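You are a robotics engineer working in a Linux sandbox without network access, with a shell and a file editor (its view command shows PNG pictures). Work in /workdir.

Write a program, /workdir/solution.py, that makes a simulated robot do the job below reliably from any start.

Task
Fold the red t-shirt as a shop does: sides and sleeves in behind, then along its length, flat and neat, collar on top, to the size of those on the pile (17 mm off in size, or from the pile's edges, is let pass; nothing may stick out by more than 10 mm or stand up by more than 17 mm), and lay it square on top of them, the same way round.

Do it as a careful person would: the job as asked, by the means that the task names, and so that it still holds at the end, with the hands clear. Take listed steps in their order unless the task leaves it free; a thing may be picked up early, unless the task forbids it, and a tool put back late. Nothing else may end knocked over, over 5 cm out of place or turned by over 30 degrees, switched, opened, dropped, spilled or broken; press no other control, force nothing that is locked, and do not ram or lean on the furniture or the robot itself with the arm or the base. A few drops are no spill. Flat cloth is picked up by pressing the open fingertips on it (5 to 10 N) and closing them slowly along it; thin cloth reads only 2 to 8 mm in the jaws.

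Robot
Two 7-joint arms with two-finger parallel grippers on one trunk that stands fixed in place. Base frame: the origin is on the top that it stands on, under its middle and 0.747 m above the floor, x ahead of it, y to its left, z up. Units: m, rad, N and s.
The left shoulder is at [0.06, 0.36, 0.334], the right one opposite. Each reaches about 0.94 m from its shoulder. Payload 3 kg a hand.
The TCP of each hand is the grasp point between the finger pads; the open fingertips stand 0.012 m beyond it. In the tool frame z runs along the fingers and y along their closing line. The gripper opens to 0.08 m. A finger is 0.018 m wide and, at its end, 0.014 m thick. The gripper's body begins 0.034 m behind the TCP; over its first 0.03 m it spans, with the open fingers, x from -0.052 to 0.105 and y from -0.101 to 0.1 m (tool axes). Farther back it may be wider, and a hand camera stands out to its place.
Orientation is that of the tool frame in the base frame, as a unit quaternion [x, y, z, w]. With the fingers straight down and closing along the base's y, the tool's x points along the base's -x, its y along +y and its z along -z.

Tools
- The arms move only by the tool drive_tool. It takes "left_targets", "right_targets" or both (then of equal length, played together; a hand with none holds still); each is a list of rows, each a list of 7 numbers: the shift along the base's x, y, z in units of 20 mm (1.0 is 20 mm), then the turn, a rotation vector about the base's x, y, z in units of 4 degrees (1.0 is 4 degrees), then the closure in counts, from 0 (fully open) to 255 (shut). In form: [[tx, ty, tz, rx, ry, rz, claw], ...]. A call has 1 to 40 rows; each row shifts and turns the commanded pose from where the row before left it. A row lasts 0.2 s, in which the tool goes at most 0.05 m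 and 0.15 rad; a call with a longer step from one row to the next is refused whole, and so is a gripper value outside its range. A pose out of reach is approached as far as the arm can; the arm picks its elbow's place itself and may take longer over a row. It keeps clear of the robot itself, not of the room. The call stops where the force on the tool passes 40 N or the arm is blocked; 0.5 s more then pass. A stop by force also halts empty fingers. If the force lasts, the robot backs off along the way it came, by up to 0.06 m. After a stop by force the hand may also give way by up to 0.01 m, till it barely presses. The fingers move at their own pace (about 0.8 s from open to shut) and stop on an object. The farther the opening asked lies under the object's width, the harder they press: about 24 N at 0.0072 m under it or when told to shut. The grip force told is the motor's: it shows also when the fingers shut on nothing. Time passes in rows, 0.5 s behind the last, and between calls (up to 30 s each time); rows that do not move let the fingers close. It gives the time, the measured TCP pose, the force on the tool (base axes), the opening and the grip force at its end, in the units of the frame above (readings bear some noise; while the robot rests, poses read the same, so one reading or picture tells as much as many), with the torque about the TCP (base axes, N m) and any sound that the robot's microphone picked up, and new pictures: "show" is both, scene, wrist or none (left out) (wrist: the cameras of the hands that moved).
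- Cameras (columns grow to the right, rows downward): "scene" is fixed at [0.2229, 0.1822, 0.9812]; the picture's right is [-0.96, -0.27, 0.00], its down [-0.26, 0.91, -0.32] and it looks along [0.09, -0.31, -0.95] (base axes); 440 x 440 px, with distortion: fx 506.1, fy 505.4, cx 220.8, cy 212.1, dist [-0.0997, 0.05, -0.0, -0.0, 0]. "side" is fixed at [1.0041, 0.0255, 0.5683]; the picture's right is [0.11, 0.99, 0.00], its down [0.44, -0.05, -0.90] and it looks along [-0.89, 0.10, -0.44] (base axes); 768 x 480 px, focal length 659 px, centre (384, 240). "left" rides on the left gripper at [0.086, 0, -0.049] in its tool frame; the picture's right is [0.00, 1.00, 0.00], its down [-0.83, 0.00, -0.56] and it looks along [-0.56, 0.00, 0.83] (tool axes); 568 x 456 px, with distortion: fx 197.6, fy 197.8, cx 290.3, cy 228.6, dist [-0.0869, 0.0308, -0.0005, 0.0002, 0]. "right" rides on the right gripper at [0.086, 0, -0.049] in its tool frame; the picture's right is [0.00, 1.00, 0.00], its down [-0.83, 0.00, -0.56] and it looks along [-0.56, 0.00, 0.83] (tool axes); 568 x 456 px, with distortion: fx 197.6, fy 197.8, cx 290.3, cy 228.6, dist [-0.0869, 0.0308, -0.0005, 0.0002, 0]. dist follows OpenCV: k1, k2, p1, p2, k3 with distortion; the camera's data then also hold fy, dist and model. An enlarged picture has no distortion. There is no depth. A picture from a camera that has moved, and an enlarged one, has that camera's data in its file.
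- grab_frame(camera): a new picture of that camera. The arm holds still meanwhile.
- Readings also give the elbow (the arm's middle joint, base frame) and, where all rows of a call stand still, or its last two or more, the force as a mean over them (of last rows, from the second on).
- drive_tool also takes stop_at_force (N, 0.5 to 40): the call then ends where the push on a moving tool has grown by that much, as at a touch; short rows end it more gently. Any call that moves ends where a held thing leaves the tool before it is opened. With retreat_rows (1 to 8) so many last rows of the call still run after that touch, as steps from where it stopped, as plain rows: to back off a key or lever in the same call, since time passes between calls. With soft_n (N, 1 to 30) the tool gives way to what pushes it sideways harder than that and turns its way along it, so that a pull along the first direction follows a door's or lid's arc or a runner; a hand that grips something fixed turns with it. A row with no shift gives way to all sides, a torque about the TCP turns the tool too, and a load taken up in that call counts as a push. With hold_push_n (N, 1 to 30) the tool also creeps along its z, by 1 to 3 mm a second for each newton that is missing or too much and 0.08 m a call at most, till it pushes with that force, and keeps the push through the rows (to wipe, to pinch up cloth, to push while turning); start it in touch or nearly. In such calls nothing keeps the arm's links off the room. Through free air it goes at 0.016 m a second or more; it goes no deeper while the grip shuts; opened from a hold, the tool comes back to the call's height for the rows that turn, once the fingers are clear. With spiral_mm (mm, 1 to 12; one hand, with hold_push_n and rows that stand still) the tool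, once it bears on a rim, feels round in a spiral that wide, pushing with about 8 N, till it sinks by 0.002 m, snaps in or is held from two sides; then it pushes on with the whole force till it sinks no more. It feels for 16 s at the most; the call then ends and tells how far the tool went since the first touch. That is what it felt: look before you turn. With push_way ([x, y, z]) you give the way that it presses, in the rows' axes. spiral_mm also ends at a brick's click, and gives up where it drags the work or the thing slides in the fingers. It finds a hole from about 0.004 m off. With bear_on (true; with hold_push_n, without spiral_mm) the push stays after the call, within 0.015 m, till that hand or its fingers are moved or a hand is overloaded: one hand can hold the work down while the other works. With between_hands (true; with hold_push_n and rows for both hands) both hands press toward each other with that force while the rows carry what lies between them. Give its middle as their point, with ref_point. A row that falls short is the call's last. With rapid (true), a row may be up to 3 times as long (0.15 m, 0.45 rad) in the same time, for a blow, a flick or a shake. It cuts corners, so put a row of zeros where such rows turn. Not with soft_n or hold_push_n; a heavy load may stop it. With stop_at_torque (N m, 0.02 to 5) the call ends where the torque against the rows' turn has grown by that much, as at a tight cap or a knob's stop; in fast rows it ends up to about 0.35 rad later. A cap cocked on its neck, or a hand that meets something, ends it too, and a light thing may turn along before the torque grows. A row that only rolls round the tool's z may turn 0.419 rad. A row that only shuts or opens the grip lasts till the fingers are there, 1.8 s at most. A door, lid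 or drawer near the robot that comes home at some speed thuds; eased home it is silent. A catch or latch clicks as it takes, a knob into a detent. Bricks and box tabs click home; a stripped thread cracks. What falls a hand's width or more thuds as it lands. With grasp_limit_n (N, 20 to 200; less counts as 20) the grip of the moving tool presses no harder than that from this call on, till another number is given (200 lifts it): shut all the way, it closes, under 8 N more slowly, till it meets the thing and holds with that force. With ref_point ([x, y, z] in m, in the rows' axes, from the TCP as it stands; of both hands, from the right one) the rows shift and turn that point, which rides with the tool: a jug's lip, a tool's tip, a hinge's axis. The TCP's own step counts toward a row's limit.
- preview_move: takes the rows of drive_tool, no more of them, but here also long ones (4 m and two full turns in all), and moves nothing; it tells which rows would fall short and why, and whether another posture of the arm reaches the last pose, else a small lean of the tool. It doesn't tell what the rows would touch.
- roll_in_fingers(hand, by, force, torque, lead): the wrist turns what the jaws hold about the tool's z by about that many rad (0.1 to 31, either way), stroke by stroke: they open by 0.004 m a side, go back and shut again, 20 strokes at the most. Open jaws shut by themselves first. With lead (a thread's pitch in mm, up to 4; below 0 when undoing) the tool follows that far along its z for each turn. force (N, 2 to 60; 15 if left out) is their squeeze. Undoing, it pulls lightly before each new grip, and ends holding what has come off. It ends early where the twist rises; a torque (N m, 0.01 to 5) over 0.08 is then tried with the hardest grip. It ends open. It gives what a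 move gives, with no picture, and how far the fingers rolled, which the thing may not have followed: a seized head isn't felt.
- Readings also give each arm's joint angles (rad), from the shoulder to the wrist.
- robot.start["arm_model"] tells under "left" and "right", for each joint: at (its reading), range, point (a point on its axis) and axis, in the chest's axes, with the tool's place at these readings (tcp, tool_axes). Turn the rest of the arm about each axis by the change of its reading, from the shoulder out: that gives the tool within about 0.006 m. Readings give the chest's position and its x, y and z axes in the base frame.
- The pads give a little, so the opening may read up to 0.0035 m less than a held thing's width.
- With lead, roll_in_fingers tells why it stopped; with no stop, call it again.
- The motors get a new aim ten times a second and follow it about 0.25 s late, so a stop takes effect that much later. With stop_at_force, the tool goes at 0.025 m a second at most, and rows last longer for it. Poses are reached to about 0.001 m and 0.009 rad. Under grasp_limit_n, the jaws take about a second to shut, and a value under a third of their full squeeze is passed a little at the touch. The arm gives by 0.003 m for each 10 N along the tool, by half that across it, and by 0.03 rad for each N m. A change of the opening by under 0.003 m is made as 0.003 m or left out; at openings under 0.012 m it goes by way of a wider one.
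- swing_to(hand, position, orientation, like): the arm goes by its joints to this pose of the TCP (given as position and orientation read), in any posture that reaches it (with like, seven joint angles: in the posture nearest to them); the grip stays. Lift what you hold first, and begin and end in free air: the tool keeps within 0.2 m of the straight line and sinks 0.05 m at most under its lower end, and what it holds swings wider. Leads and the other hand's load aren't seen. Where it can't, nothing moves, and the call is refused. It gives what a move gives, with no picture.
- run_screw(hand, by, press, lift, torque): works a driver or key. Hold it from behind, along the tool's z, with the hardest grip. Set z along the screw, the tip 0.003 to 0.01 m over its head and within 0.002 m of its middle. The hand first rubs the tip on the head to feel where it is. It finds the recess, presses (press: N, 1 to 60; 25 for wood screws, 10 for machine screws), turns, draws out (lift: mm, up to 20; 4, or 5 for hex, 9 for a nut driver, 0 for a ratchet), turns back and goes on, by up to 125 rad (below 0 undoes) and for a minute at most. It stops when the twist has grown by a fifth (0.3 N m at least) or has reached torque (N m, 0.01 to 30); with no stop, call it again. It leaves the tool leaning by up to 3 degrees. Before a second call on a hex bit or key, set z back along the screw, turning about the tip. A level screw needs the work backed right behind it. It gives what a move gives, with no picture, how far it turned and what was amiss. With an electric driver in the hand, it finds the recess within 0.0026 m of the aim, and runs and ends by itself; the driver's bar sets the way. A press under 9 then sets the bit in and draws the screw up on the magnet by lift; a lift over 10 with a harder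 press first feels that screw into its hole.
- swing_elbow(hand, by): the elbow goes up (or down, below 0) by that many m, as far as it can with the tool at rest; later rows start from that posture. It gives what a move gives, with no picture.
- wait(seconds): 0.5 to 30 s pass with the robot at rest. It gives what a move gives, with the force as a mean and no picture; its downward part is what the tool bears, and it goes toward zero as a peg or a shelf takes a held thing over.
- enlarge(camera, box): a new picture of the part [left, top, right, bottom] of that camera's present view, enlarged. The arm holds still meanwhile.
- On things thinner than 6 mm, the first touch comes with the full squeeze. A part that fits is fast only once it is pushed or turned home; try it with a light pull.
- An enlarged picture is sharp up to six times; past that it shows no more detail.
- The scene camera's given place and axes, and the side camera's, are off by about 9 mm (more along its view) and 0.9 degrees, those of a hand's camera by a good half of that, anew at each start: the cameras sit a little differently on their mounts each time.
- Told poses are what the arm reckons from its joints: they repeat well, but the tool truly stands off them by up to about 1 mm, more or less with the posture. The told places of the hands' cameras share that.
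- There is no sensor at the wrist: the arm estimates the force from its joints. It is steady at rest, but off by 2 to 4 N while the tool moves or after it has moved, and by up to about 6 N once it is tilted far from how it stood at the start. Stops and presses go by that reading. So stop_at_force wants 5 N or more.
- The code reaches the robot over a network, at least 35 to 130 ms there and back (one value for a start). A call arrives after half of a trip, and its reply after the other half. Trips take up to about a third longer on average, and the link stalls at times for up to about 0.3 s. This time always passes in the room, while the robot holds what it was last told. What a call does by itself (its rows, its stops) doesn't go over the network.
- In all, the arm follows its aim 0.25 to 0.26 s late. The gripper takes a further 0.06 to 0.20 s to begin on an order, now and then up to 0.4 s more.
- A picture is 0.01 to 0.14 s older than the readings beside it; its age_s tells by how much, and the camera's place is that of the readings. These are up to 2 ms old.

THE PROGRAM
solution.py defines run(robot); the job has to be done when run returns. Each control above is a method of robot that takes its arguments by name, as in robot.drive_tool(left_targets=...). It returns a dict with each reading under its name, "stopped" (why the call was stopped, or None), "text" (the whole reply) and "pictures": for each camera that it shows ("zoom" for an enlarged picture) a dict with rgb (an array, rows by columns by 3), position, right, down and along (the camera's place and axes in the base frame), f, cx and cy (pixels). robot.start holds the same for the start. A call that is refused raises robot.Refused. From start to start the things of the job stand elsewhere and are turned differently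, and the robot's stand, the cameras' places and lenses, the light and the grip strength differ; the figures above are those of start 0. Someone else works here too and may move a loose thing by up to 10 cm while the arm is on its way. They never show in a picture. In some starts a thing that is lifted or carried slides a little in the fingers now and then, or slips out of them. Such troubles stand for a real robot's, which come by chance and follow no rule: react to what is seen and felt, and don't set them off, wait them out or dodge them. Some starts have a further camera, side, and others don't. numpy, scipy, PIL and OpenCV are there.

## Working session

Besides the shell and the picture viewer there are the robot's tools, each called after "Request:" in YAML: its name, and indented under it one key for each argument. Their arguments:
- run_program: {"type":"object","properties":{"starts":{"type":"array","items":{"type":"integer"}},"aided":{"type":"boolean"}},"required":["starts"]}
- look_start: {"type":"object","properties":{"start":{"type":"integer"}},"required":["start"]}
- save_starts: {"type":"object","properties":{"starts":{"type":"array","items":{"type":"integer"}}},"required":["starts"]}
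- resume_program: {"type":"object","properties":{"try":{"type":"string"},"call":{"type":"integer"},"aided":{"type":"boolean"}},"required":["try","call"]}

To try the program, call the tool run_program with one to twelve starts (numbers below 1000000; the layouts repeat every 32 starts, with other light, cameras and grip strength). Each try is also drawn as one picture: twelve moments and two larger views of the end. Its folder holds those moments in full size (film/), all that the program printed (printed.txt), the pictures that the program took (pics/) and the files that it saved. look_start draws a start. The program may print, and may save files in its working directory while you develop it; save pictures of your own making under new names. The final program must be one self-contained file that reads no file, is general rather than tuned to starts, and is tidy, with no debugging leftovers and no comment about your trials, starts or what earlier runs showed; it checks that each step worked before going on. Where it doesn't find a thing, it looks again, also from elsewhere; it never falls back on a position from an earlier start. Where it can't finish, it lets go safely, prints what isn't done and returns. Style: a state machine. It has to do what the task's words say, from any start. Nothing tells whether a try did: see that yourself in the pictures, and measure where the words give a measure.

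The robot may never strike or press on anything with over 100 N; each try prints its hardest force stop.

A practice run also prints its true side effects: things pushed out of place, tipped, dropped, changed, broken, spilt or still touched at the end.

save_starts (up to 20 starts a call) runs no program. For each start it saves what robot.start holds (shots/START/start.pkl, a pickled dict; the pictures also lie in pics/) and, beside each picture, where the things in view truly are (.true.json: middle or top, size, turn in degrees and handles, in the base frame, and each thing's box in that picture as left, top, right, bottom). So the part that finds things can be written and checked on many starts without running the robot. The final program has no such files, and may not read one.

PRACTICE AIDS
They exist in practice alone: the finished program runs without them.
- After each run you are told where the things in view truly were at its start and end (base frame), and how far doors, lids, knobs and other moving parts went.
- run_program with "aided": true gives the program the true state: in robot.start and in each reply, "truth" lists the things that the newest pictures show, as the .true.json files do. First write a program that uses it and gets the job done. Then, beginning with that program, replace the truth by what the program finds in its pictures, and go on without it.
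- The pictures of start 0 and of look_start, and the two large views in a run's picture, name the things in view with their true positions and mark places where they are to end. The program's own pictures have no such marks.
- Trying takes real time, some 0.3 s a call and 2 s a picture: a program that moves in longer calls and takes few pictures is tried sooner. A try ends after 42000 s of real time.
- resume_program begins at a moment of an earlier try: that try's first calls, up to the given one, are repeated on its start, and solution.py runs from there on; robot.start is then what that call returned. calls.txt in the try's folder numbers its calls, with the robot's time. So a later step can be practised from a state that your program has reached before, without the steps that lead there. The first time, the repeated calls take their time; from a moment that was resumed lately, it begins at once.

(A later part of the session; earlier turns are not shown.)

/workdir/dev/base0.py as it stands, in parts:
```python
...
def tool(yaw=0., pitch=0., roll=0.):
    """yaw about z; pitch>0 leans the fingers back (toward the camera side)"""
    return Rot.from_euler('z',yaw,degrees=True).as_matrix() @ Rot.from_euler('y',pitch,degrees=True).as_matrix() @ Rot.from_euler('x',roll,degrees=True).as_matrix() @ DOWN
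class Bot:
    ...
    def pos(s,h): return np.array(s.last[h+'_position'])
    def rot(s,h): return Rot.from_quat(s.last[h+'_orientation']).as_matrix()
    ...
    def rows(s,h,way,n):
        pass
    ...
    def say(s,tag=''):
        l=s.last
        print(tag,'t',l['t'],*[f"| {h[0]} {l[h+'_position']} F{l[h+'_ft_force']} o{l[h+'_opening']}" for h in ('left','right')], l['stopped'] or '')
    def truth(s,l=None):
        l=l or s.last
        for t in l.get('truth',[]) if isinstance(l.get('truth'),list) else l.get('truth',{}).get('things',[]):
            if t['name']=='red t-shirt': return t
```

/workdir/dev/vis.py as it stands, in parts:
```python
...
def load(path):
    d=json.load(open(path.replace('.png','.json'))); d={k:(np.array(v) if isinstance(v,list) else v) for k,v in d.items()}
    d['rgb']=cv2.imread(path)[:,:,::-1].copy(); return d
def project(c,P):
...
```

View /workdir/v/a.png

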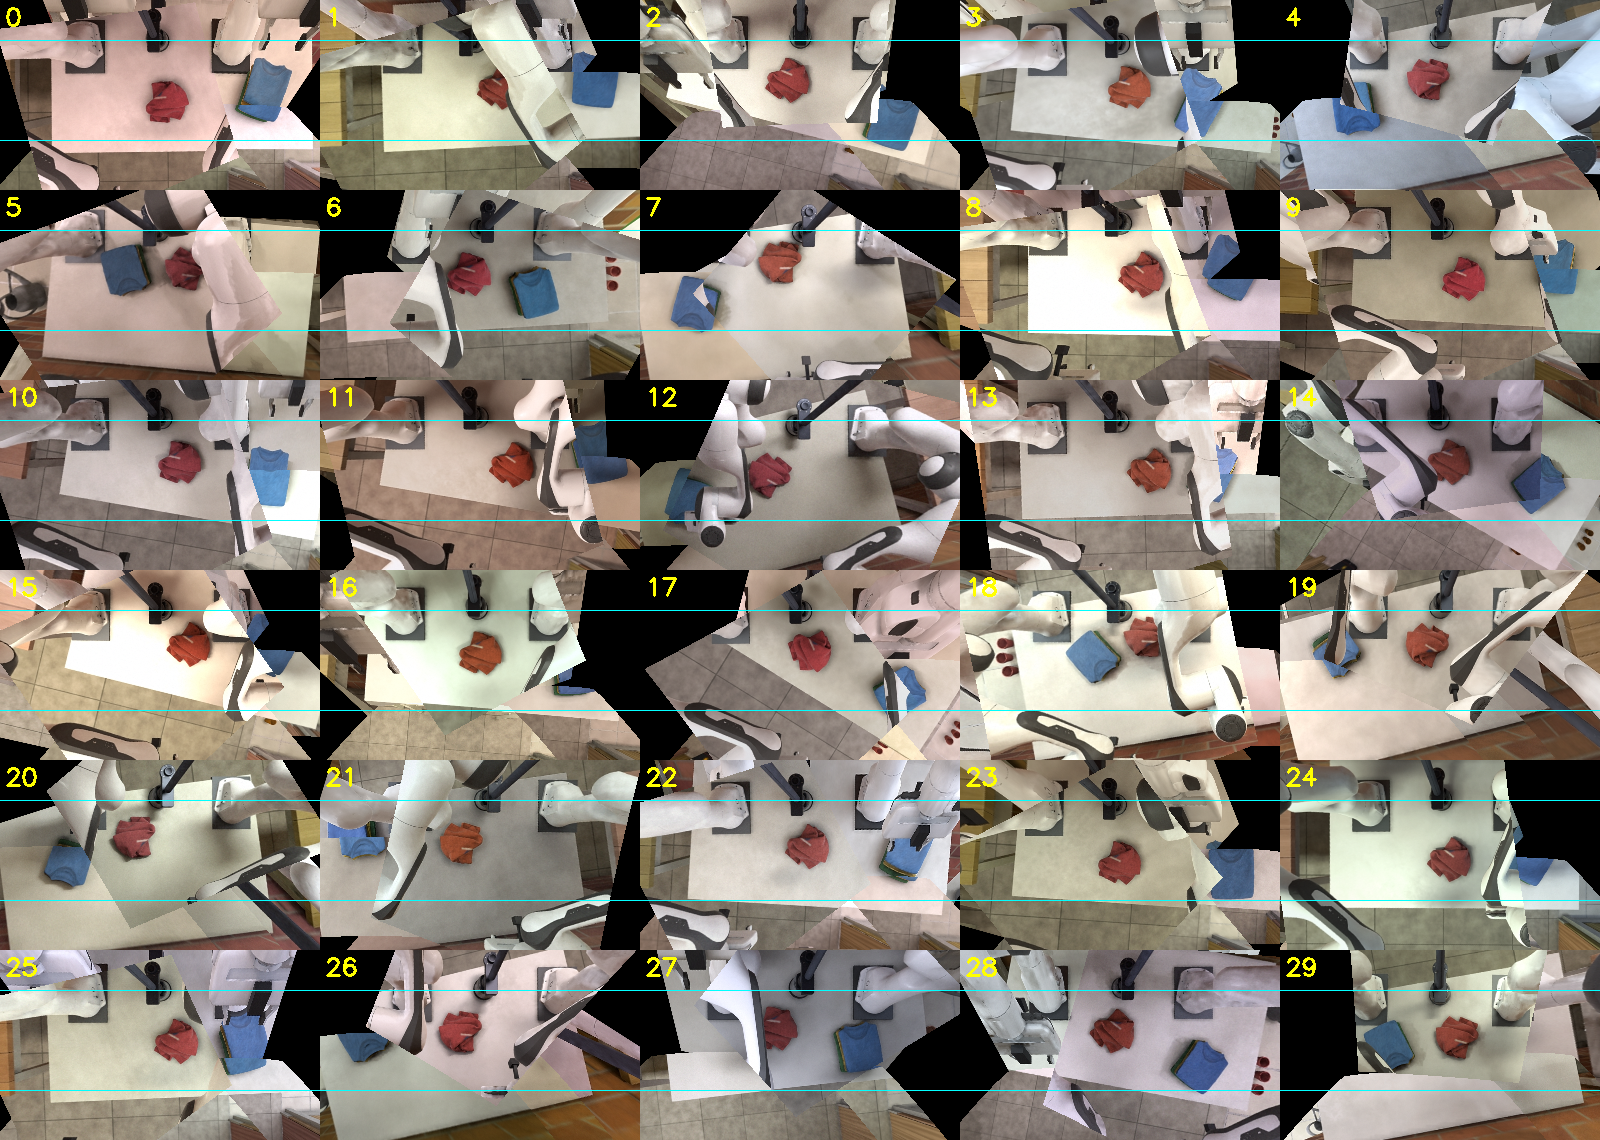

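```bash
cd /workdir/dev; cat >> base0.py <<'E'
    def path(s, left=None, right=None, **kw):
        """each a list of (pos, R, claw, nrows)"""
        a={}
        for h,w in (('left',left),('right',right)):
            if w is None: continue
            p,R,c=s.pos(h),s.rot(h),s.claw[h]; rows=[]
            for q,Q,k,n in w:
                q=p if q is None else np.array(q,float); Q=R if Q is None else Q; k=c if k is None else k
                dr=Rot.from_matrix(Q@R.T).as_rotvec()
                if n<=0: n=max(1,math.ceil(np.linalg.norm(q-p)/0.048),math.ceil(np.linalg.norm(dr)/0.14))
                for i in range(n): rows.append([*map(float,(q-p)/n/0.02),*map(float,np.degrees(dr)/n/4),int(round(c+(k-c)*(i+1)/n))])
                p,R,c=q,Q,k
            s.claw[h]=c; a[h+'_targets']=rows
        N=max(map(len,a.values()))
        for v in a.values(): v+= [[0,0,0,0,0,0,v[-1][6]]]*(N-len(v))
        for i in range(0,N,40):
            s.last=s.r.drive_tool(**{k:v[i:i+40] for k,v in a.items()},**kw)
            if s.last['stopped']:
                if 'as much as was asked' not in s.last['stopped']: print('STOP',s.last['stopped'])
                break
        return s.last
E
cat > e2.py <<'E'
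def run(robot):
    b=Bot(robot); t0=time.time(); print('wall',t0)
    T=b.truth(robot.start); c=np.array(T['centre']); zt=min(p[2] for p in T['own_corners'])-0.002
    def rep(tag):
        b.say(tag); T=b.truth()
        if T is None: T=b.truth(robot.grab_frame(camera='side'))
        print('   ',T and (T['own_corners'],T['neck'],T['lies_open']), round(time.time()-t0)); return T
    def pinch(h,p,yaw,z=None,op=0):
        b.path(**{h:[([p[0],p[1],0.12],tool(yaw),op,0),([p[0],p[1],(z or zt+0.03)],None,None,0)]})
        if z is None: b.path(**{h:[([p[0],p[1],zt],None,None,6)]},stop_at_force=6); b.say('touch')
        q=b.pos(h)
        b.path(**{h:[(q+[0,0,-0.001],None,255,6),(q,None,255,3)]}); b.say('shut')
    pinch('right',c,0,z=zt+0.04)
    b.path(right=[([0.33,0,0.55],None,None,0),(None,None,None,3)],left=[([0.33,0.35,0.25],tool(0),0,0)],show='both'); T=rep('hang1')
    hold,other,sg='right','left',-1
    for k in range(2):
        oc=np.array(T['own_corners']); i=np.argmin(oc[:,2]); L=b.pos(hold)[2]-oc[i,2]; print('lowest',i,L)
        b.path(**{hold:[([0.33,-sg*0.12,L+zt+0.01],None,None,0),([0.33,sg*0.12,L-0.2],None,None,0)]},show='both'); T=rep('laid')
        oc=np.array(T['own_corners']); p=oc[i].copy(); d=b.pos(hold)[:2]-p[:2]; d/=np.linalg.norm(d)
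        b.path(**{hold:[([0.33,sg*0.2,max(L-0.3,0.1)],None,None,0)]},show='both'); T=rep('laid')
        oc=np.array(T['own_corners']); p=oc[i].copy()
        pinch(other,p[:2]+0.02*d,90*(-sg),op=90)
        if k==0:
            b.path(**{hold:[(None,None,0,1),([0.33,sg*0.35,0.25],tool(0),0,0)]})
            b.path(**{other:[(b.pos(other)+[0,0,0.1],None,None,0),([0.33,0,0.7],tool(0),None,0),(None,None,None,3)]},show='both'); T=rep('hang2')
            hold,other,sg=other,hold,-sg
    D=L-0.04
    b.path(left=[([0.33,0.2,0.2],None,None,5),([0.33,D/2,0.45],tool(0),None,14)],right=[([0.33,-0.2,0.2],None,None,5),([0.33,-D/2,0.45],tool(0),None,14)],show='both'); rep('both')
    robot.grab_frame(camera='side')
E
cat base0.py e2.py > ../solution.py
```

```text
(no output)
```

Request:
run_program:
  starts: [0,22]
  aided: true

```text
start 0: the program ran to its end; ended at 51 s after 17 calls; force stops 1, the hardest at 51 N; side effects: red tee is still touched; picture: runs/005_start0/film.png
truly, at the start (base frame, m): red t-shirt middle [0.292, 0.045, 0.014], its own corners (two of the hem, then the upper outer ends) [[0.328, 0.087, -0.004], [0.291, 0.038, -0.006], [0.236, 0.087, -0.006], [0.38, -0.041, -0.006]], the middle of its top edge [0.265, -0.006, -0.005], 22% lying open; folded blue t-shirt middle [0.279, 0.497, 0.045], turned 71.0 degrees; folded yellow t-shirt middle [0.271, 0.503, 0.023], turned 72.0 degrees; folded green t-shirt middle [0.275, 0.494, 0.003], turned 70.0 degrees
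truly, at the end (base frame, m): red t-shirt middle [0.341, -0.335, 0.163], its own corners (two of the hem, then the upper outer ends) [[0.335, -0.333, 0.435], [0.313, -0.339, 0.164], [0.269, -0.317, -0.004], [0.317, -0.444, 0.12]], the middle of its top edge [0.312, -0.28, 0.013], 11% lying open; folded blue t-shirt middle [0.279, 0.497, 0.045], turned 71.0 degrees
, 0.7, -0.4] o0.0082 
    ([[0.39, 0.024, -0.001], [0.287, -0.011, 0.026], [0.264, 0.032, -0.003], [0.347, 0.092, -0.006]], [0.298, -0.029, 0.002], 0.22) 144
laid t 15.4 | l [0.3303, 0.3503, 0.2497] F[2.0, 0.1, 0.5] o0.08 | r [0.3297, -0.1991, 0.1003] F[-0.8, 1.3, -1.4] o0.0082 
    ([[0.389, -0.077, -0.006], [0.278, -0.113, 0.016], [0.253, -0.071, -0.006], [0.331, -0.004, -0.002]], [0.29, -0.135, -0.001], 0.21) 157
STOP stopped in row 13 (right hand): the force on the tool passed its limit at 51 N (the readings are from after the stop) (hand on the other arm); the commanded pose is now the measured one
touch t 21.0 | l [0.3291, -0.0081, 0.1162] F[0.8, 0.9, -0.8] o0.0511 | r [0.3331, -0.2073, 0.0937] F[-1.5, 1.3, -1.4] o0.0082 stopped in row 1 (left hand): the force on the tool changed by as much as was asked (hand on the other arm); the commanded pose now lies on the row's line, as far along as the tool got
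shut t 25.3 | l [0.3294, -0.0076, 0.1159] F[1.1, 0.5, 0.6] o0.0 | r [0.3331, -0.2073, 0.0937] F[-1.6, 1.3, -1.3] o0.0082 
hang2 t 32.0 | l [0.33, 0.0002, 0.7001] F[1.9, 1.0, 1.2] o0.0 | r [0.3304, -0.3493, 0.2507] F[-2.0, -0.1, -0.8] o0.08 
    ([[0.398, -0.087, -0.006], [0.281, -0.12, 0.019], [0.253, -0.074, -0.006], [0.333, -0.007, -0.002]], [0.29, -0.136, -0.001], 0.25) 285
lowest 0 0.7061
laid t 33.6 | l [0.3302, -0.0804, 0.7049] F[1.4, 1.7, 2.1] o0.0 | r [0.3303, -0.3506, 0.2509] F[-1.2, -0.4, -1.7] o0.08 
    ([[0.398, -0.087, -0.006], [0.281, -0.12, 0.019], [0.253, -0.074, -0.006], [0.333, -0.007, -0.002]], [0.29, -0.136, -0.001], 0.25) 287
laid t 37.0 | l [0.3295, 0.2006, 0.4061] F[-0.3, 0.5, 0.7] o0.0 | r [0.3304, -0.3503, 0.2508] F[-0.4, 1.2, -1.9] o0.08 
    ([[0.398, -0.087, -0.006], [0.281, -0.12, 0.019], [0.253, -0.074, -0.006], [0.333, -0.007, -0.002]], [0.29, -0.136, -0.001], 0.25) 290
touch t 42.1 | l [0.3295, 0.2007, 0.4063] F[-0.3, 0.5, 0.8] o0.0 | r [0.3788, -0.0847, 0.0108] F[-2.7, 0.5, 3.1] o0.0511 stopped in row 4 (right hand): the force on the tool changed by as much as was asked; the commanded pose now lies on the row's line, as far along as the tool got
shut t 45.8 | l [0.3295, 0.2007, 0.4064] F[-0.4, 0.5, 0.8] o0.0 | r [0.3788, -0.0849, 0.0107] F[-3.1, -1.5, 3.3] o0.002 
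both t 50.4 | l [0.3295, 0.3336, 0.4501] F[1.8, -0.1, 0.7] o0.0 | r [0.3292, -0.3331, 0.4499] F[-2.2, 1.6, -3.3] o0.002 
    ([[0.335, -0.333, 0.435], [0.312, -0.336, 0.165], [0.269, -0.315, -0.004], [0.274, -0.426, 0.116]], [0.318, -0.281, 0.013], 0.11) 369

start 22: the program ran to its end; ended at 60 s after 17 calls; force stops 0; side effects: red tee is still touched; picture: runs/005_start22/film.png
truly, at the start (base frame, m): red t-shirt middle [0.226, 0.037, 0.014], its own corners (two of the hem, then the upper outer ends) [[0.281, 0.049, -0.005], [0.221, 0.032, -0.006], [0.207, 0.105, -0.006], [0.245, -0.085, -0.006]], the middle of its top edge [0.174, 0.013, -0.006], 22% lying open; folded blue t-shirt middle [0.293, 0.499, 0.044], turned 67.0 degrees; folded yellow t-shirt middle [0.286, 0.506, 0.023], turned 68.0 degrees; folded green t-shirt middle [0.289, 0.497, 0.003], turned 65.0 degrees
truly, at the end (base frame, m): red t-shirt middle [0.358, -0.337, 0.315], its own corners (two of the hem, then the upper outer ends) [[0.287, -0.294, 0.152], [0.302, -0.344, 0.129], [0.343, -0.331, 0.443], [0.288, -0.31, 0.442]], the middle of its top edge [0.338, -0.36, 0.426], 10% lying open; folded blue t-shirt middle [0.293, 0.499, 0.044], turned 67.0 degrees
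0.013, 0.364], [0.312, -0.047, 0.259]], [0.298, 0.014, 0.367], 0.14) 154
lowest 3 0.29079999999999995
laid t 19.0 | l [0.3305, 0.3499, 0.25] F[-0.3, -1.5, -1.2] o0.08 | r [0.3298, -0.1205, 0.0901] F[0.3, 1.0, -2.2] o0.0085 
    ([[0.403, 0.015, 0.001], [0.357, -0.038, 0.011], [0.345, 0.016, 0.003], [0.32, 0.046, -0.006]], [0.295, 0.001, 0.003], 0.2) 184
laid t 20.0 | l [0.3305, 0.3499, 0.25] F[-0.5, -1.6, -0.4] o0.08 | r [0.3304, -0.2002, 0.1012] F[0.3, 1.9, -2.6] o0.0085 
    ([[0.412, -0.07, 0.003], [0.358, -0.121, 0.011], [0.349, -0.065, 0.003], [0.326, -0.033, -0.006]], [0.297, -0.078, 0.003], 0.19) 195
touch t 26.6 | l [0.3258, -0.0165, 0.1325] F[-0.7, 0.4, -1.3] o0.0515 | r [0.332, -0.2052, 0.0971] F[-0.9, 1.9, -1.2] o0.0085 stopped in row 1 (left hand): the force on the tool changed by as much as was asked (hand on the other arm); the commanded pose now lies on the row's line, as far along as the tool got
shut t 29.9 | l [0.3256, -0.016, 0.1316] F[-1.1, -0.6, -0.9] o0.0 | r [0.3319, -0.2057, 0.0966] F[-0.8, 1.8, -1.2] o0.0085 
hang2 t 36.6 | l [0.3297, 0.0001, 0.6993] F[0.6, -0.6, 0.6] o0.0 | r [0.3296, -0.3497, 0.2497] F[0.8, 1.7, -0.4] o0.08 
    ([[0.412, -0.074, 0.006], [0.356, -0.129, 0.012], [0.346, -0.069, 0.002], [0.326, -0.039, -0.006]], [0.296, -0.085, 0.004], 0.24) 288
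lowest 3 0.7053
laid t 38.1 | l [0.3299, -0.081, 0.7045] F[-0.4, 0.2, -1.6] o0.0 | r [0.3294, -0.35, 0.2498] F[0.3, 0.7, -0.7] o0.08 
    ([[0.412, -0.074, 0.006], [0.356, -0.129, 0.012], [0.346, -0.069, 0.002], [0.326, -0.039, -0.006]], [0.296, -0.085, 0.004], 0.24) 290
laid t 41.5 | l [0.3296, 0.2002, 0.4053] F[0.1, -1.7, -2.2] o0.0 | r [0.3294, -0.3498, 0.2498] F[1.0, 0.9, -0.5] o0.08 
    ([[0.412, -0.074, 0.006], [0.356, -0.129, 0.012], [0.346, -0.069, 0.002], [0.326, -0.039, -0.006]], [0.296, -0.085, 0.004], 0.24) 293
touch t 46.6 | l [0.3297, 0.1999, 0.4055] F[-0.2, -1.3, -1.8] o0.0 | r [0.329, -0.0599, 0.0092] F[-0.8, 1.3, 1.8] o0.051 stopped in row 5 (right hand): the force on the tool changed by as much as was asked; the commanded pose now lies on the row's line, as far along as the tool got
shut t 55.0 | l [0.3297, 0.1999, 0.4055] F[-0.3, -1.3, -1.9] o0.0 | r [0.3288, -0.0599, 0.0092] F[-0.5, 0.8, 3.1] o0.0081 
both t 59.4 | l [0.3299, 0.3333, 0.4508] F[-0.4, -0.7, -2.1] o0.0 | r [0.3288, -0.3323, 0.4499] F[-0.1, 0.7, -1.5] o0.0051 
    ([[0.282, -0.299, 0.152], [0.3, -0.343, 0.13], [0.343, -0.331, 0.443], [0.288, -0.31, 0.442]], [0.338, -0.359, 0.426], 0.1) 449
```

```bash
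cd /workdir/runs; ls; tail -n 40 $(ls -d */ | tail -2 | sed 's/$/printed.txt/') | cut -c1-220
```

```text
002_start1
004_start0
005_start0
005_start22
==> 005_start0/printed.txt <==
wall 1799033257.8925858
shut t 7.3 | l [0.5046, 0.3209, 0.2842] F[1.1, 0.7, 0.1] o0.08 | r [0.2927, 0.0445, 0.0318] F[-1.1, -0.9, 0.5] o0.0086 
hang1 t 10.7 | l [0.3303, 0.3506, 0.2498] F[1.1, -0.8, 0.5] o0.08 | r [0.3294, 0.0008, 0.5505] F[0.3, 0.5, -2.2] o0.0082 
    ([[0.391, 0.026, 0.372], [0.277, 0.025, 0.429], [0.26, 0.051, 0.388], [0.333, 0.005, 0.286]], [0.292, -0.016, 0.411], 0.14) 103
lowest 3 0.2645
laid t 14.3 | l [0.3303, 0.3504, 0.2497] F[2.1, 0.0, 0.4] o0.08 | r [0.3299, -0.1208, 0.0632] F[-2.0, 0.7, -0.4] o0.0082 
    ([[0.39, 0.024, -0.001], [0.287, -0.011, 0.026], [0.264, 0.032, -0.003], [0.347, 0.092, -0.006]], [0.298, -0.029, 0.002], 0.22) 144
laid t 15.4 | l [0.3303, 0.3503, 0.2497] F[2.0, 0.1, 0.5] o0.08 | r [0.3297, -0.1991, 0.1003] F[-0.8, 1.3, -1.4] o0.0082 
    ([[0.389, -0.077, -0.006], [0.278, -0.113, 0.016], [0.253, -0.071, -0.006], [0.331, -0.004, -0.002]], [0.29, -0.135, -0.001], 0.21) 157
STOP stopped in row 13 (right hand): the force on the tool passed its limit at 51 N (the readings are from after the stop) (hand on the other arm); the commanded pose is now the measured one
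touch t 21.0 | l [0.3291, -0.0081, 0.1162] F[0.8, 0.9, -0.8] o0.0511 | r [0.3331, -0.2073, 0.0937] F[-1.5, 1.3, -1.4] o0.0082 stopped in row 1 (left hand): the force on the tool changed by as much as was asked (hand on t
shut t 25.3 | l [0.3294, -0.0076, 0.1159] F[1.1, 0.5, 0.6] o0.0 | r [0.3331, -0.2073, 0.0937] F[-1.6, 1.3, -1.3] o0.0082 
hang2 t 32.0 | l [0.33, 0.0002, 0.7001] F[1.9, 1.0, 1.2] o0.0 | r [0.3304, -0.3493, 0.2507] F[-2.0, -0.1, -0.8] o0.08 
    ([[0.398, -0.087, -0.006], [0.281, -0.12, 0.019], [0.253, -0.074, -0.006], [0.333, -0.007, -0.002]], [0.29, -0.136, -0.001], 0.25) 285
lowest 0 0.7061
laid t 33.6 | l [0.3302, -0.0804, 0.7049] F[1.4, 1.7, 2.1] o0.0 | r [0.3303, -0.3506, 0.2509] F[-1.2, -0.4, -1.7] o0.08 
    ([[0.398, -0.087, -0.006], [0.281, -0.12, 0.019], [0.253, -0.074, -0.006], [0.333, -0.007, -0.002]], [0.29, -0.136, -0.001], 0.25) 287
laid t 37.0 | l [0.3295, 0.2006, 0.4061] F[-0.3, 0.5, 0.7] o0.0 | r [0.3304, -0.3503, 0.2508] F[-0.4, 1.2, -1.9] o0.08 
    ([[0.398, -0.087, -0.006], [0.281, -0.12, 0.019], [0.253, -0.074, -0.006], [0.333, -0.007, -0.002]], [0.29, -0.136, -0.001], 0.25) 290
touch t 42.1 | l [0.3295, 0.2007, 0.4063] F[-0.3, 0.5, 0.8] o0.0 | r [0.3788, -0.0847, 0.0108] F[-2.7, 0.5, 3.1] o0.0511 stopped in row 4 (right hand): the force on the tool changed by as much as was asked; the commanded
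shut t 45.8 | l [0.3295, 0.2007, 0.4064] F[-0.4, 0.5, 0.8] o0.0 | r [0.3788, -0.0849, 0.0107] F[-3.1, -1.5, 3.3] o0.002 
both t 50.4 | l [0.3295, 0.3336, 0.4501] F[1.8, -0.1, 0.7] o0.0 | r [0.3292, -0.3331, 0.4499] F[-2.2, 1.6, -3.3] o0.002 
    ([[0.335, -0.333, 0.435], [0.312, -0.336, 0.165], [0.269, -0.315, -0.004], [0.274, -0.426, 0.116]], [0.318, -0.281, 0.013], 0.11) 369

==> 005_start22/printed.txt <==
wall 1799033257.7177382
shut t 12.2 | l [0.5617, 0.3245, 0.289] F[-1.2, 0.6, -0.4] o0.08 | r [0.2259, 0.0368, 0.032] F[0.3, 0.8, -2.1] o0.0085 
hang1 t 15.8 | l [0.3305, 0.3499, 0.25] F[-0.7, -1.7, -0.9] o0.08 | r [0.3301, -0.0003, 0.5498] F[0.6, 0.5, -1.7] o0.0085 
    ([[0.422, 0.03, 0.365], [0.342, -0.005, 0.415], [0.344, 0.013, 0.364], [0.312, -0.047, 0.259]], [0.298, 0.014, 0.367], 0.14) 154
lowest 3 0.29079999999999995
laid t 19.0 | l [0.3305, 0.3499, 0.25] F[-0.3, -1.5, -1.2] o0.08 | r [0.3298, -0.1205, 0.0901] F[0.3, 1.0, -2.2] o0.0085 
    ([[0.403, 0.015, 0.001], [0.357, -0.038, 0.011], [0.345, 0.016, 0.003], [0.32, 0.046, -0.006]], [0.295, 0.001, 0.003], 0.2) 184
laid t 20.0 | l [0.3305, 0.3499, 0.25] F[-0.5, -1.6, -0.4] o0.08 | r [0.3304, -0.2002, 0.1012] F[0.3, 1.9, -2.6] o0.0085 
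    ([[0.412, -0.07, 0.003], [0.358, -0.121, 0.011], [0.349, -0.065, 0.003], [0.326, -0.033, -0.006]], [0.297, -0.078, 0.003], 0.19) 195
touch t 26.6 | l [0.3258, -0.0165, 0.1325] F[-0.7, 0.4, -1.3] o0.0515 | r [0.332, -0.2052, 0.0971] F[-0.9, 1.9, -1.2] o0.0085 stopped in row 1 (left hand): the force on the tool changed by as much as was asked (hand on t
shut t 29.9 | l [0.3256, -0.016, 0.1316] F[-1.1, -0.6, -0.9] o0.0 | r [0.3319, -0.2057, 0.0966] F[-0.8, 1.8, -1.2] o0.0085 
hang2 t 36.6 | l [0.3297, 0.0001, 0.6993] F[0.6, -0.6, 0.6] o0.0 | r [0.3296, -0.3497, 0.2497] F[0.8, 1.7, -0.4] o0.08 
    ([[0.412, -0.074, 0.006], [0.356, -0.129, 0.012], [0.346, -0.069, 0.002], [0.326, -0.039, -0.006]], [0.296, -0.085, 0.004], 0.24) 288
lowest 3 0.7053
laid t 38.1 | l [0.3299, -0.081, 0.7045] F[-0.4, 0.2, -1.6] o0.0 | r [0.3294, -0.35, 0.2498] F[0.3, 0.7, -0.7] o0.08 
    ([[0.412, -0.074, 0.006], [0.356, -0.129, 0.012], [0.346, -0.069, 0.002], [0.326, -0.039, -0.006]], [0.296, -0.085, 0.004], 0.24) 290
laid t 41.5 | l [0.3296, 0.2002, 0.4053] F[0.1, -1.7, -2.2] o0.0 | r [0.3294, -0.3498, 0.2498] F[1.0, 0.9, -0.5] o0.08 
    ([[0.412, -0.074, 0.006], [0.356, -0.129, 0.012], [0.346, -0.069, 0.002], [0.326, -0.039, -0.006]], [0.296, -0.085, 0.004], 0.24) 293
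touch t 46.6 | l [0.3297, 0.1999, 0.4055] F[-0.2, -1.3, -1.8] o0.0 | r [0.329, -0.0599, 0.0092] F[-0.8, 1.3, 1.8] o0.051 stopped in row 5 (right hand): the force on the tool changed by as much as was asked; the commanded
shut t 55.0 | l [0.3297, 0.1999, 0.4055] F[-0.3, -1.3, -1.9] o0.0 | r [0.3288, -0.0599, 0.0092] F[-0.5, 0.8, 3.1] o0.0081 
both t 59.4 | l [0.3299, 0.3333, 0.4508] F[-0.4, -0.7, -2.1] o0.0 | r [0.3288, -0.3323, 0.4499] F[-0.1, 0.7, -1.5] o0.0051 
    ([[0.282, -0.299, 0.152], [0.3, -0.343, 0.13], [0.343, -0.331, 0.443], [0.288, -0.31, 0.442]], [0.338, -0.359, 0.426], 0.1) 449
```

```bash
cd /workdir/runs/005_start0/pics; ls | grep png | tr '\n' ' '; cat > /workdir/dev/sheet.py <<'E'
import sys,cv2,numpy as np
def sheet(files,cols=3,w=520,h=420,out='/workdir/v/a.png'):
    ims=[]
    for f in files:
        im=cv2.imread(f) if isinstance(f,str) else f
        s=min(w/im.shape[1],h/im.shape[0]); im=cv2.resize(im,None,fx=s,fy=s,interpolation=cv2.INTER_AREA)
        o=np.zeros((h,w,3),np.uint8); o[:im.shape[0],:im.shape[1]]=im[:h,:w]
        if isinstance(f,str): cv2.putText(o,f.split('/')[-1][:-4],(4,16),0,0.5,(0,255,255),1)
        ims.append(o)
    while len(ims)%cols: ims.append(np.zeros((h,w,3),np.uint8))
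    cv2.imwrite(out,np.vstack([np.hstack(ims[i:i+cols]) for i in range(0,len(ims),cols)]))
if __name__=='__main__':
    sheet(sys.argv[4:],int(sys.argv[1]),int(sys.argv[2]),int(sys.argv[3]))
E
python3 /workdir/dev/sheet.py 3 480 380 $(ls *.png | tail -4) ../film/11*
```

```text
000_left.png 000_right.png 000_scene.png 000_side.png 004_left.png 004_right.png 004_scene.png 005_right.png 005_scene.png 006_right.png 006_scene.png 013_left.png 013_scene.png 014_left.png 014_scene.png 015_left.png 015_scene.png 020_left.png 020_right.png 020_scene.png 021_side.png 
```

View /workdir/v/a.png

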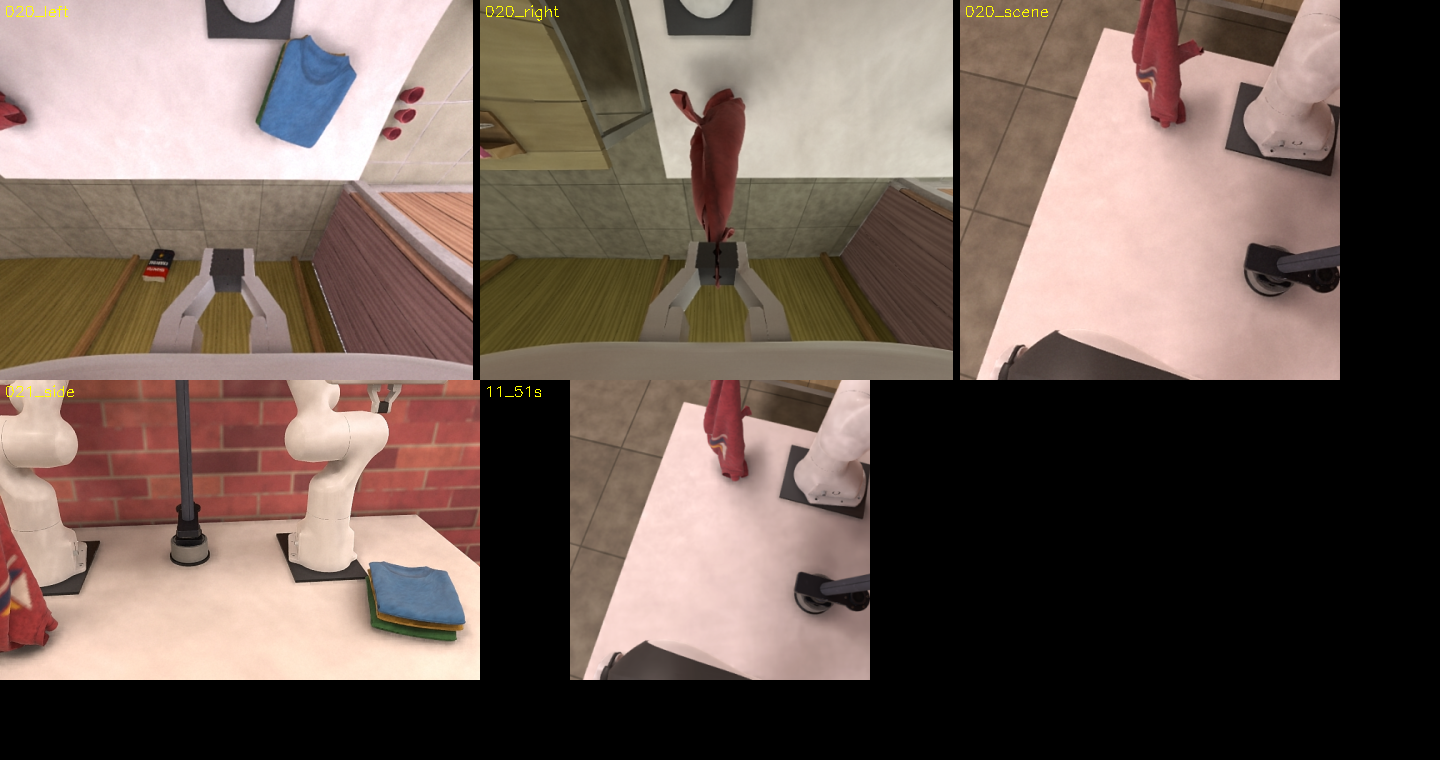

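```bash
cd /workdir/dev; cat >> base0.py <<'E'

class Ex(Bot):
    def __init__(s,robot,zt):
        Bot.__init__(s,robot); s.t0=time.time(); s.zt=zt
    def rep(s,tag):
        s.say(tag); T=s.truth()
        for c in ('scene','side','left','right'):
            if T is None: T=s.truth(s.r.grab_frame(camera=c))
        print('   ',T and (T['own_corners'],T['neck'],T['lies_open'],T['top_z']), round(time.time()-s.t0)); return T
E
cat > e3.py <<'E'
def run(robot):
    b=Ex(robot,-0.008); zt=b.zt
    b.path(left=[([0.33,0.52,0.35],tool(0),0,0)],right=[([0.33,0.16,0.5],None,None,0),([0.33,0.16,0.45],None,None,2),([0.33,-0.33,0.06],None,None,0)],show='both'); T=b.rep('laid')
    oc=np.array(T['own_corners']); p=oc[1]
    b.path(left=[([p[0]-0.03,p[1]+0.12,0.25],tool(0,34),90,0)],show='both'); b.rep('look'); robot.enlarge(camera='left',box=[100,60,440,330])
    b.path(left=[([p[0],p[1]+0.005,0.1],tool(0),90,0),([p[0],p[1]+0.005,0.035],None,90,0)])
    b.path(left=[([p[0],p[1]+0.005,zt],None,None,6)],stop_at_force=6,show='wrist'); b.rep('touch')
    q=b.pos('left')
    b.path(left=[(q+[0,0,-0.001],None,255,1),(q+[0,0,-0.0005],None,255,4),(q+[0,0,0.06],None,255,2)],show='wrist'); b.rep('shut')
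    b.path(left=[([0.36,0.125,0.55],None,None,13)],right=[([0.36,-0.125,0.55],None,None,13)],show='both'); b.rep('both')
    robot.grab_frame(camera='side')
    b.path(left=[([0.58,0.135,0.50],None,None,6),([0.58,0.135,0.45],None,None,2),([0.16,0.135,0.03],None,None,14)],right=[([0.58,-0.135,0.50],None,None,6),([0.58,-0.135,0.45],None,None,2),([0.16,-0.135,0.03],None,None,14)],show='both'); b.rep('laid')
    b.path(left=[(None,None,0,1),([0.2,0.135,0.2],None,None,0),([0.33,0.15,0.35],tool(0,34),None,0)],right=[(None,None,0,1),([0.2,-0.135,0.2],None,None,0),([0.33,-0.45,0.35],None,None,0)],show='both'); b.rep('flat')
    robot.enlarge(camera='left',box=[60,60,440,365]); robot.grab_frame(camera='side')
E
cat base0.py e3.py > ../solution.py
```

```text
(no output)
```

Request:
resume_program:
  try: "005_start0"
  call: 17
  aided: true

```text
start 0: the program ran to its end; ended at 79 s after 12 calls; force stops 1, the hardest at 51 N; side effects: none; picture: runs/006_start0/film.png
truly, at the start (base frame, m): red t-shirt middle [0.292, 0.045, 0.014], its own corners (two of the hem, then the upper outer ends) [[0.328, 0.087, -0.004], [0.291, 0.038, -0.006], [0.236, 0.087, -0.006], [0.38, -0.041, -0.006]], the middle of its top edge [0.265, -0.006, -0.005], 22% lying open; folded blue t-shirt middle [0.279, 0.497, 0.045], turned 71.0 degrees; folded yellow t-shirt middle [0.271, 0.503, 0.023], turned 72.0 degrees; folded green t-shirt middle [0.275, 0.494, 0.003], turned 70.0 degrees
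truly, at the end (base frame, m): red t-shirt middle [0.328, 0.054, 0.011], its own corners (two of the hem, then the upper outer ends) [[0.25, -0.146, -0.005], [0.385, 0.017, 0.031], [0.457, 0.132, 0.003], [0.34, 0.024, -0.006]], the middle of its top edge [0.403, 0.091, 0.02], 40% lying open; folded blue t-shirt middle [0.279, 0.497, 0.045], turned 71.0 degrees; folded green t-shirt middle [0.275, 0.494, 0.003], turned 70.0 degrees; folded yellow t-shirt middle [0.271, 0.503, 0.023], turned 72.0 degrees
laid t 57.5 | l [0.3301, 0.5194, 0.3501] F[1.1, -0.8, 1.7] o0.08 | r [0.3306, -0.33, 0.059] F[-0.3, 1.4, -0.3] o0.002 
    ([[0.336, -0.33, 0.044], [0.334, -0.09, 0.0], [0.393, 0.13, -0.006], [0.337, -0.105, -0.006]], [0.319, 0.03, -0.005], 0.34, 0.062) 46
look t 60.9 | l [0.3043, 0.0302, 0.2503] F[0.5, 2.0, 0.8] o0.0511 | r [0.3307, -0.3299, 0.0591] F[-1.9, 0.6, -1.5] o0.002 
    ([[0.336, -0.33, 0.044], [0.334, -0.09, 0.0], [0.393, 0.13, -0.006], [0.337, -0.105, -0.006]], [0.319, 0.03, -0.005], 0.34, 0.062) 71
touch t 64.8 | l [0.3343, -0.0854, 0.0181] F[0.5, -0.7, 3.3] o0.0511 | r [0.3306, -0.3299, 0.0591] F[-1.7, 0.9, -1.6] o0.002 stopped in row 4 (left hand): the force on the tool changed by as much as was asked; the commanded pose now lies on the row's line, as far along as the tool got
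    ([[0.336, -0.329, 0.044], [0.335, -0.091, -0.003], [0.391, 0.128, -0.006], [0.338, -0.106, -0.007]], [0.319, 0.029, -0.005], 0.34, 0.062) 104
shut t 66.8 | l [0.3338, -0.0846, 0.0762] F[-0.6, 0.2, -1.5] o0.0023 | r [0.3306, -0.3298, 0.0591] F[-1.4, 1.0, -1.5] o0.002 
    ([[0.336, -0.329, 0.044], [0.335, -0.09, 0.0], [0.391, 0.127, -0.006], [0.339, -0.104, -0.006]], [0.319, 0.029, -0.004], 0.34, 0.073) 124
both t 71.3 | l [0.3596, 0.1251, 0.5506] F[1.5, -0.4, -0.2] o0.0023 | r [0.3601, -0.1239, 0.5506] F[-1.8, 1.2, -0.7] o0.002 
    ([[0.365, -0.124, 0.536], [0.414, 0.021, 0.362], [0.412, 0.126, 0.279], [0.309, 0.032, 0.292]], [0.363, 0.082, 0.276], 0.18, 0.554) 153
STOP stopped in row 20 (right hand): the arm was blocked; the commanded pose is now the measured one
laid t 76.4 | l [0.254, 0.1305, 0.1242] F[0.6, -1.3, 0.6] o0.0027 | r [0.2544, -0.138, 0.1244] F[-1.1, 2.4, -0.2] o0.002 stopped in row 20 (right hand): the arm was blocked; the commanded pose is now the measured one
    ([[0.26, -0.138, 0.109], [0.387, 0.014, 0.028], [0.459, 0.131, 0.001], [0.34, 0.024, -0.006]], [0.404, 0.09, 0.02], 0.34, 0.128) 191
STOP stopped in row 2 (right hand): the arm was blocked (upper arm on something outside); the commanded pose is now the measured one
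flat t 78.3 | l [0.2538, 0.1318, 0.125] F[0.4, 0.1, -0.8] o0.0796 | r [0.2547, -0.1393, 0.1244] F[-1.3, -0.3, -0.5] o0.08 stopped in row 2 (right hand): the arm was blocked (upper arm on something outside); the commanded pose is now the measured one
    ([[0.25, -0.146, -0.005], [0.385, 0.017, 0.031], [0.457, 0.132, 0.003], [0.34, 0.024, -0.006]], [0.403, 0.091, 0.02], 0.4, 0.063) 204
```

```bash
cd /workdir/runs; d=$(ls -d */ | tail -1); echo $d; cd $d/pics; ls | grep png | tr '\n' ' '
```

```text
006_start0/
025_side.png 026_left.png 026_right.png 026_scene.png 027_left.png 027_scene.png 028_zoom.png 030_left.png 031_left.png 033_left.png 033_right.png 033_scene.png 034_side.png 035_left.png 035_right.png 035_scene.png 036_left.png 036_right.png 036_scene.png 037_zoom.png 038_side.png 
```

```bash
cd /workdir/runs/006_start0/pics; python3 /workdir/dev/sheet.py 3 520 420 026_scene.png 028_zoom.png 031_left.png 033_scene.png 034_side.png 038_side.png
```

```text
(no output)
```

View /workdir/v/a.png

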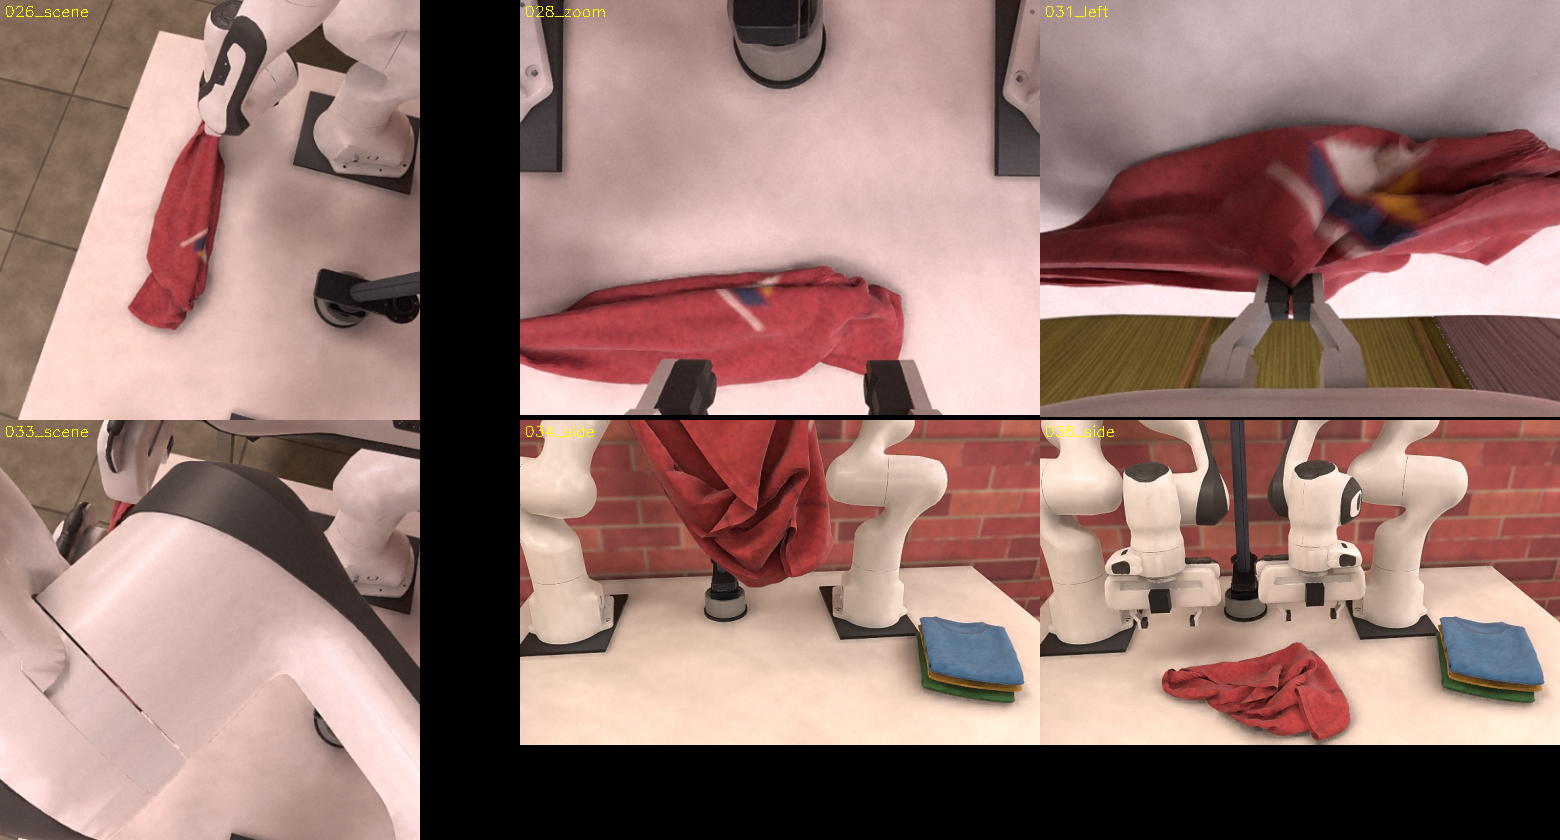

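```bash
cd /workdir; cat > dev/kin0.py <<'E'
import numpy as np
from scipy.spatial.transform import Rotation as Rot
class Kin:
    def __init__(s,m,chest):
        s.at=np.array(m['at']); s.lim=np.array(m['range']); s.pt=np.array(m['point'])+chest; s.ax=np.array(m['axis']); s.ax/=np.linalg.norm(s.ax,axis=1)[:,None]
        s.tcp=np.array(m['tcp'])+chest; s.R0=Rot.from_matrix(np.array(m['tool_axes']).T).as_matrix()
    def fk(s,q):
        R=np.eye(3);t=np.zeros(3);P=[];A=[]
        for i in range(7):
            p=R@s.pt[i]+t; a=R@s.ax[i]; P.append(p);A.append(a)
            Q=Rot.from_rotvec(a*(q[i]-s.at[i])).as_matrix(); R=Q@R; t=Q@(t-p)+p
        return R@s.tcp+t,R@s.R0,np.array(P),np.array(A)
E
python3 - <<'E'
import sys; sys.path.insert(0,'dev')
from kin0 import *; from vis import *
import pickle
np.set_printoptions(precision=4,suppress=True)
d=pickle.load(open('shots/0/start.pkl','rb'))
for h in ('left','right'):
    k=Kin(d['arm_model'][h],np.array(d['chest position']))
    p,R,P,A=k.fk(np.zeros(7)); print(h,p,R,P,A,sep='\n')
from sheet import sheet
ims=[]
for s in (0,5,9,14,7,4):
    d=pickle.load(open(f'shots/{s}/start.pkl','rb')); c=d['pictures']['side']; im=c['rgb'][:,:,::-1].copy()
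    for x in (0,-0.05):
      for z in np.arange(0,1,0.05):
        u=project(c,[x,0,z]); cv2.circle(im,(int(u[0]),int(u[1])),3,(0,255,0 if x==0 else 255),-1)
    ims.append(im)
sheet(ims,3,512,320)
E
```

```text
left
[-0.0281  0.3602  1.2411]
[[ 1.     -0.      0.0001]
 [ 0.      1.      0.0001]
 [-0.0001 -0.0001  1.    ]]
[[ 0.0599  0.3602  0.3341]
 [ 0.0599  0.3602  0.3341]
 [ 0.0599  0.3602  0.6501]
 [ 0.1424  0.3602  0.6501]
 [ 0.0599  0.3602  1.0342]
 [ 0.0599  0.3602  1.0342]
 [-0.0281  0.3602  1.1411]]
[[ 0.      0.     -1.    ]
 [-0.      1.      0.    ]
 [ 0.0001  0.     -1.    ]
 [ 0.      1.     -0.    ]
 [ 0.0001 -0.0001 -1.    ]
 [ 0.      1.     -0.0001]
 [-0.0001 -0.0001 -1.    ]]
right
[-0.0281 -0.3598  1.2412]
[[ 1.     -0.      0.    ]
 [ 0.      1.      0.0001]
 [-0.     -0.0001  1.    ]]
[[ 0.0599 -0.3598  0.3341]
 [ 0.0599 -0.3598  0.3341]
 [ 0.0599 -0.3598  0.6502]
 [ 0.1424 -0.3598  0.6501]
 [ 0.0599 -0.3598  1.0341]
 [ 0.0599 -0.3598  1.0341]
 [-0.0281 -0.3598  1.1412]]
[[ 0.      0.      1.    ]
 [ 0.0001  1.      0.    ]
 [ 0.      0.      1.    ]
 [ 0.      1.     -0.    ]
 [ 0.      0.      1.    ]
 [-0.      1.     -0.0001]
 [ 0.      0.0001  1.    ]]
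```

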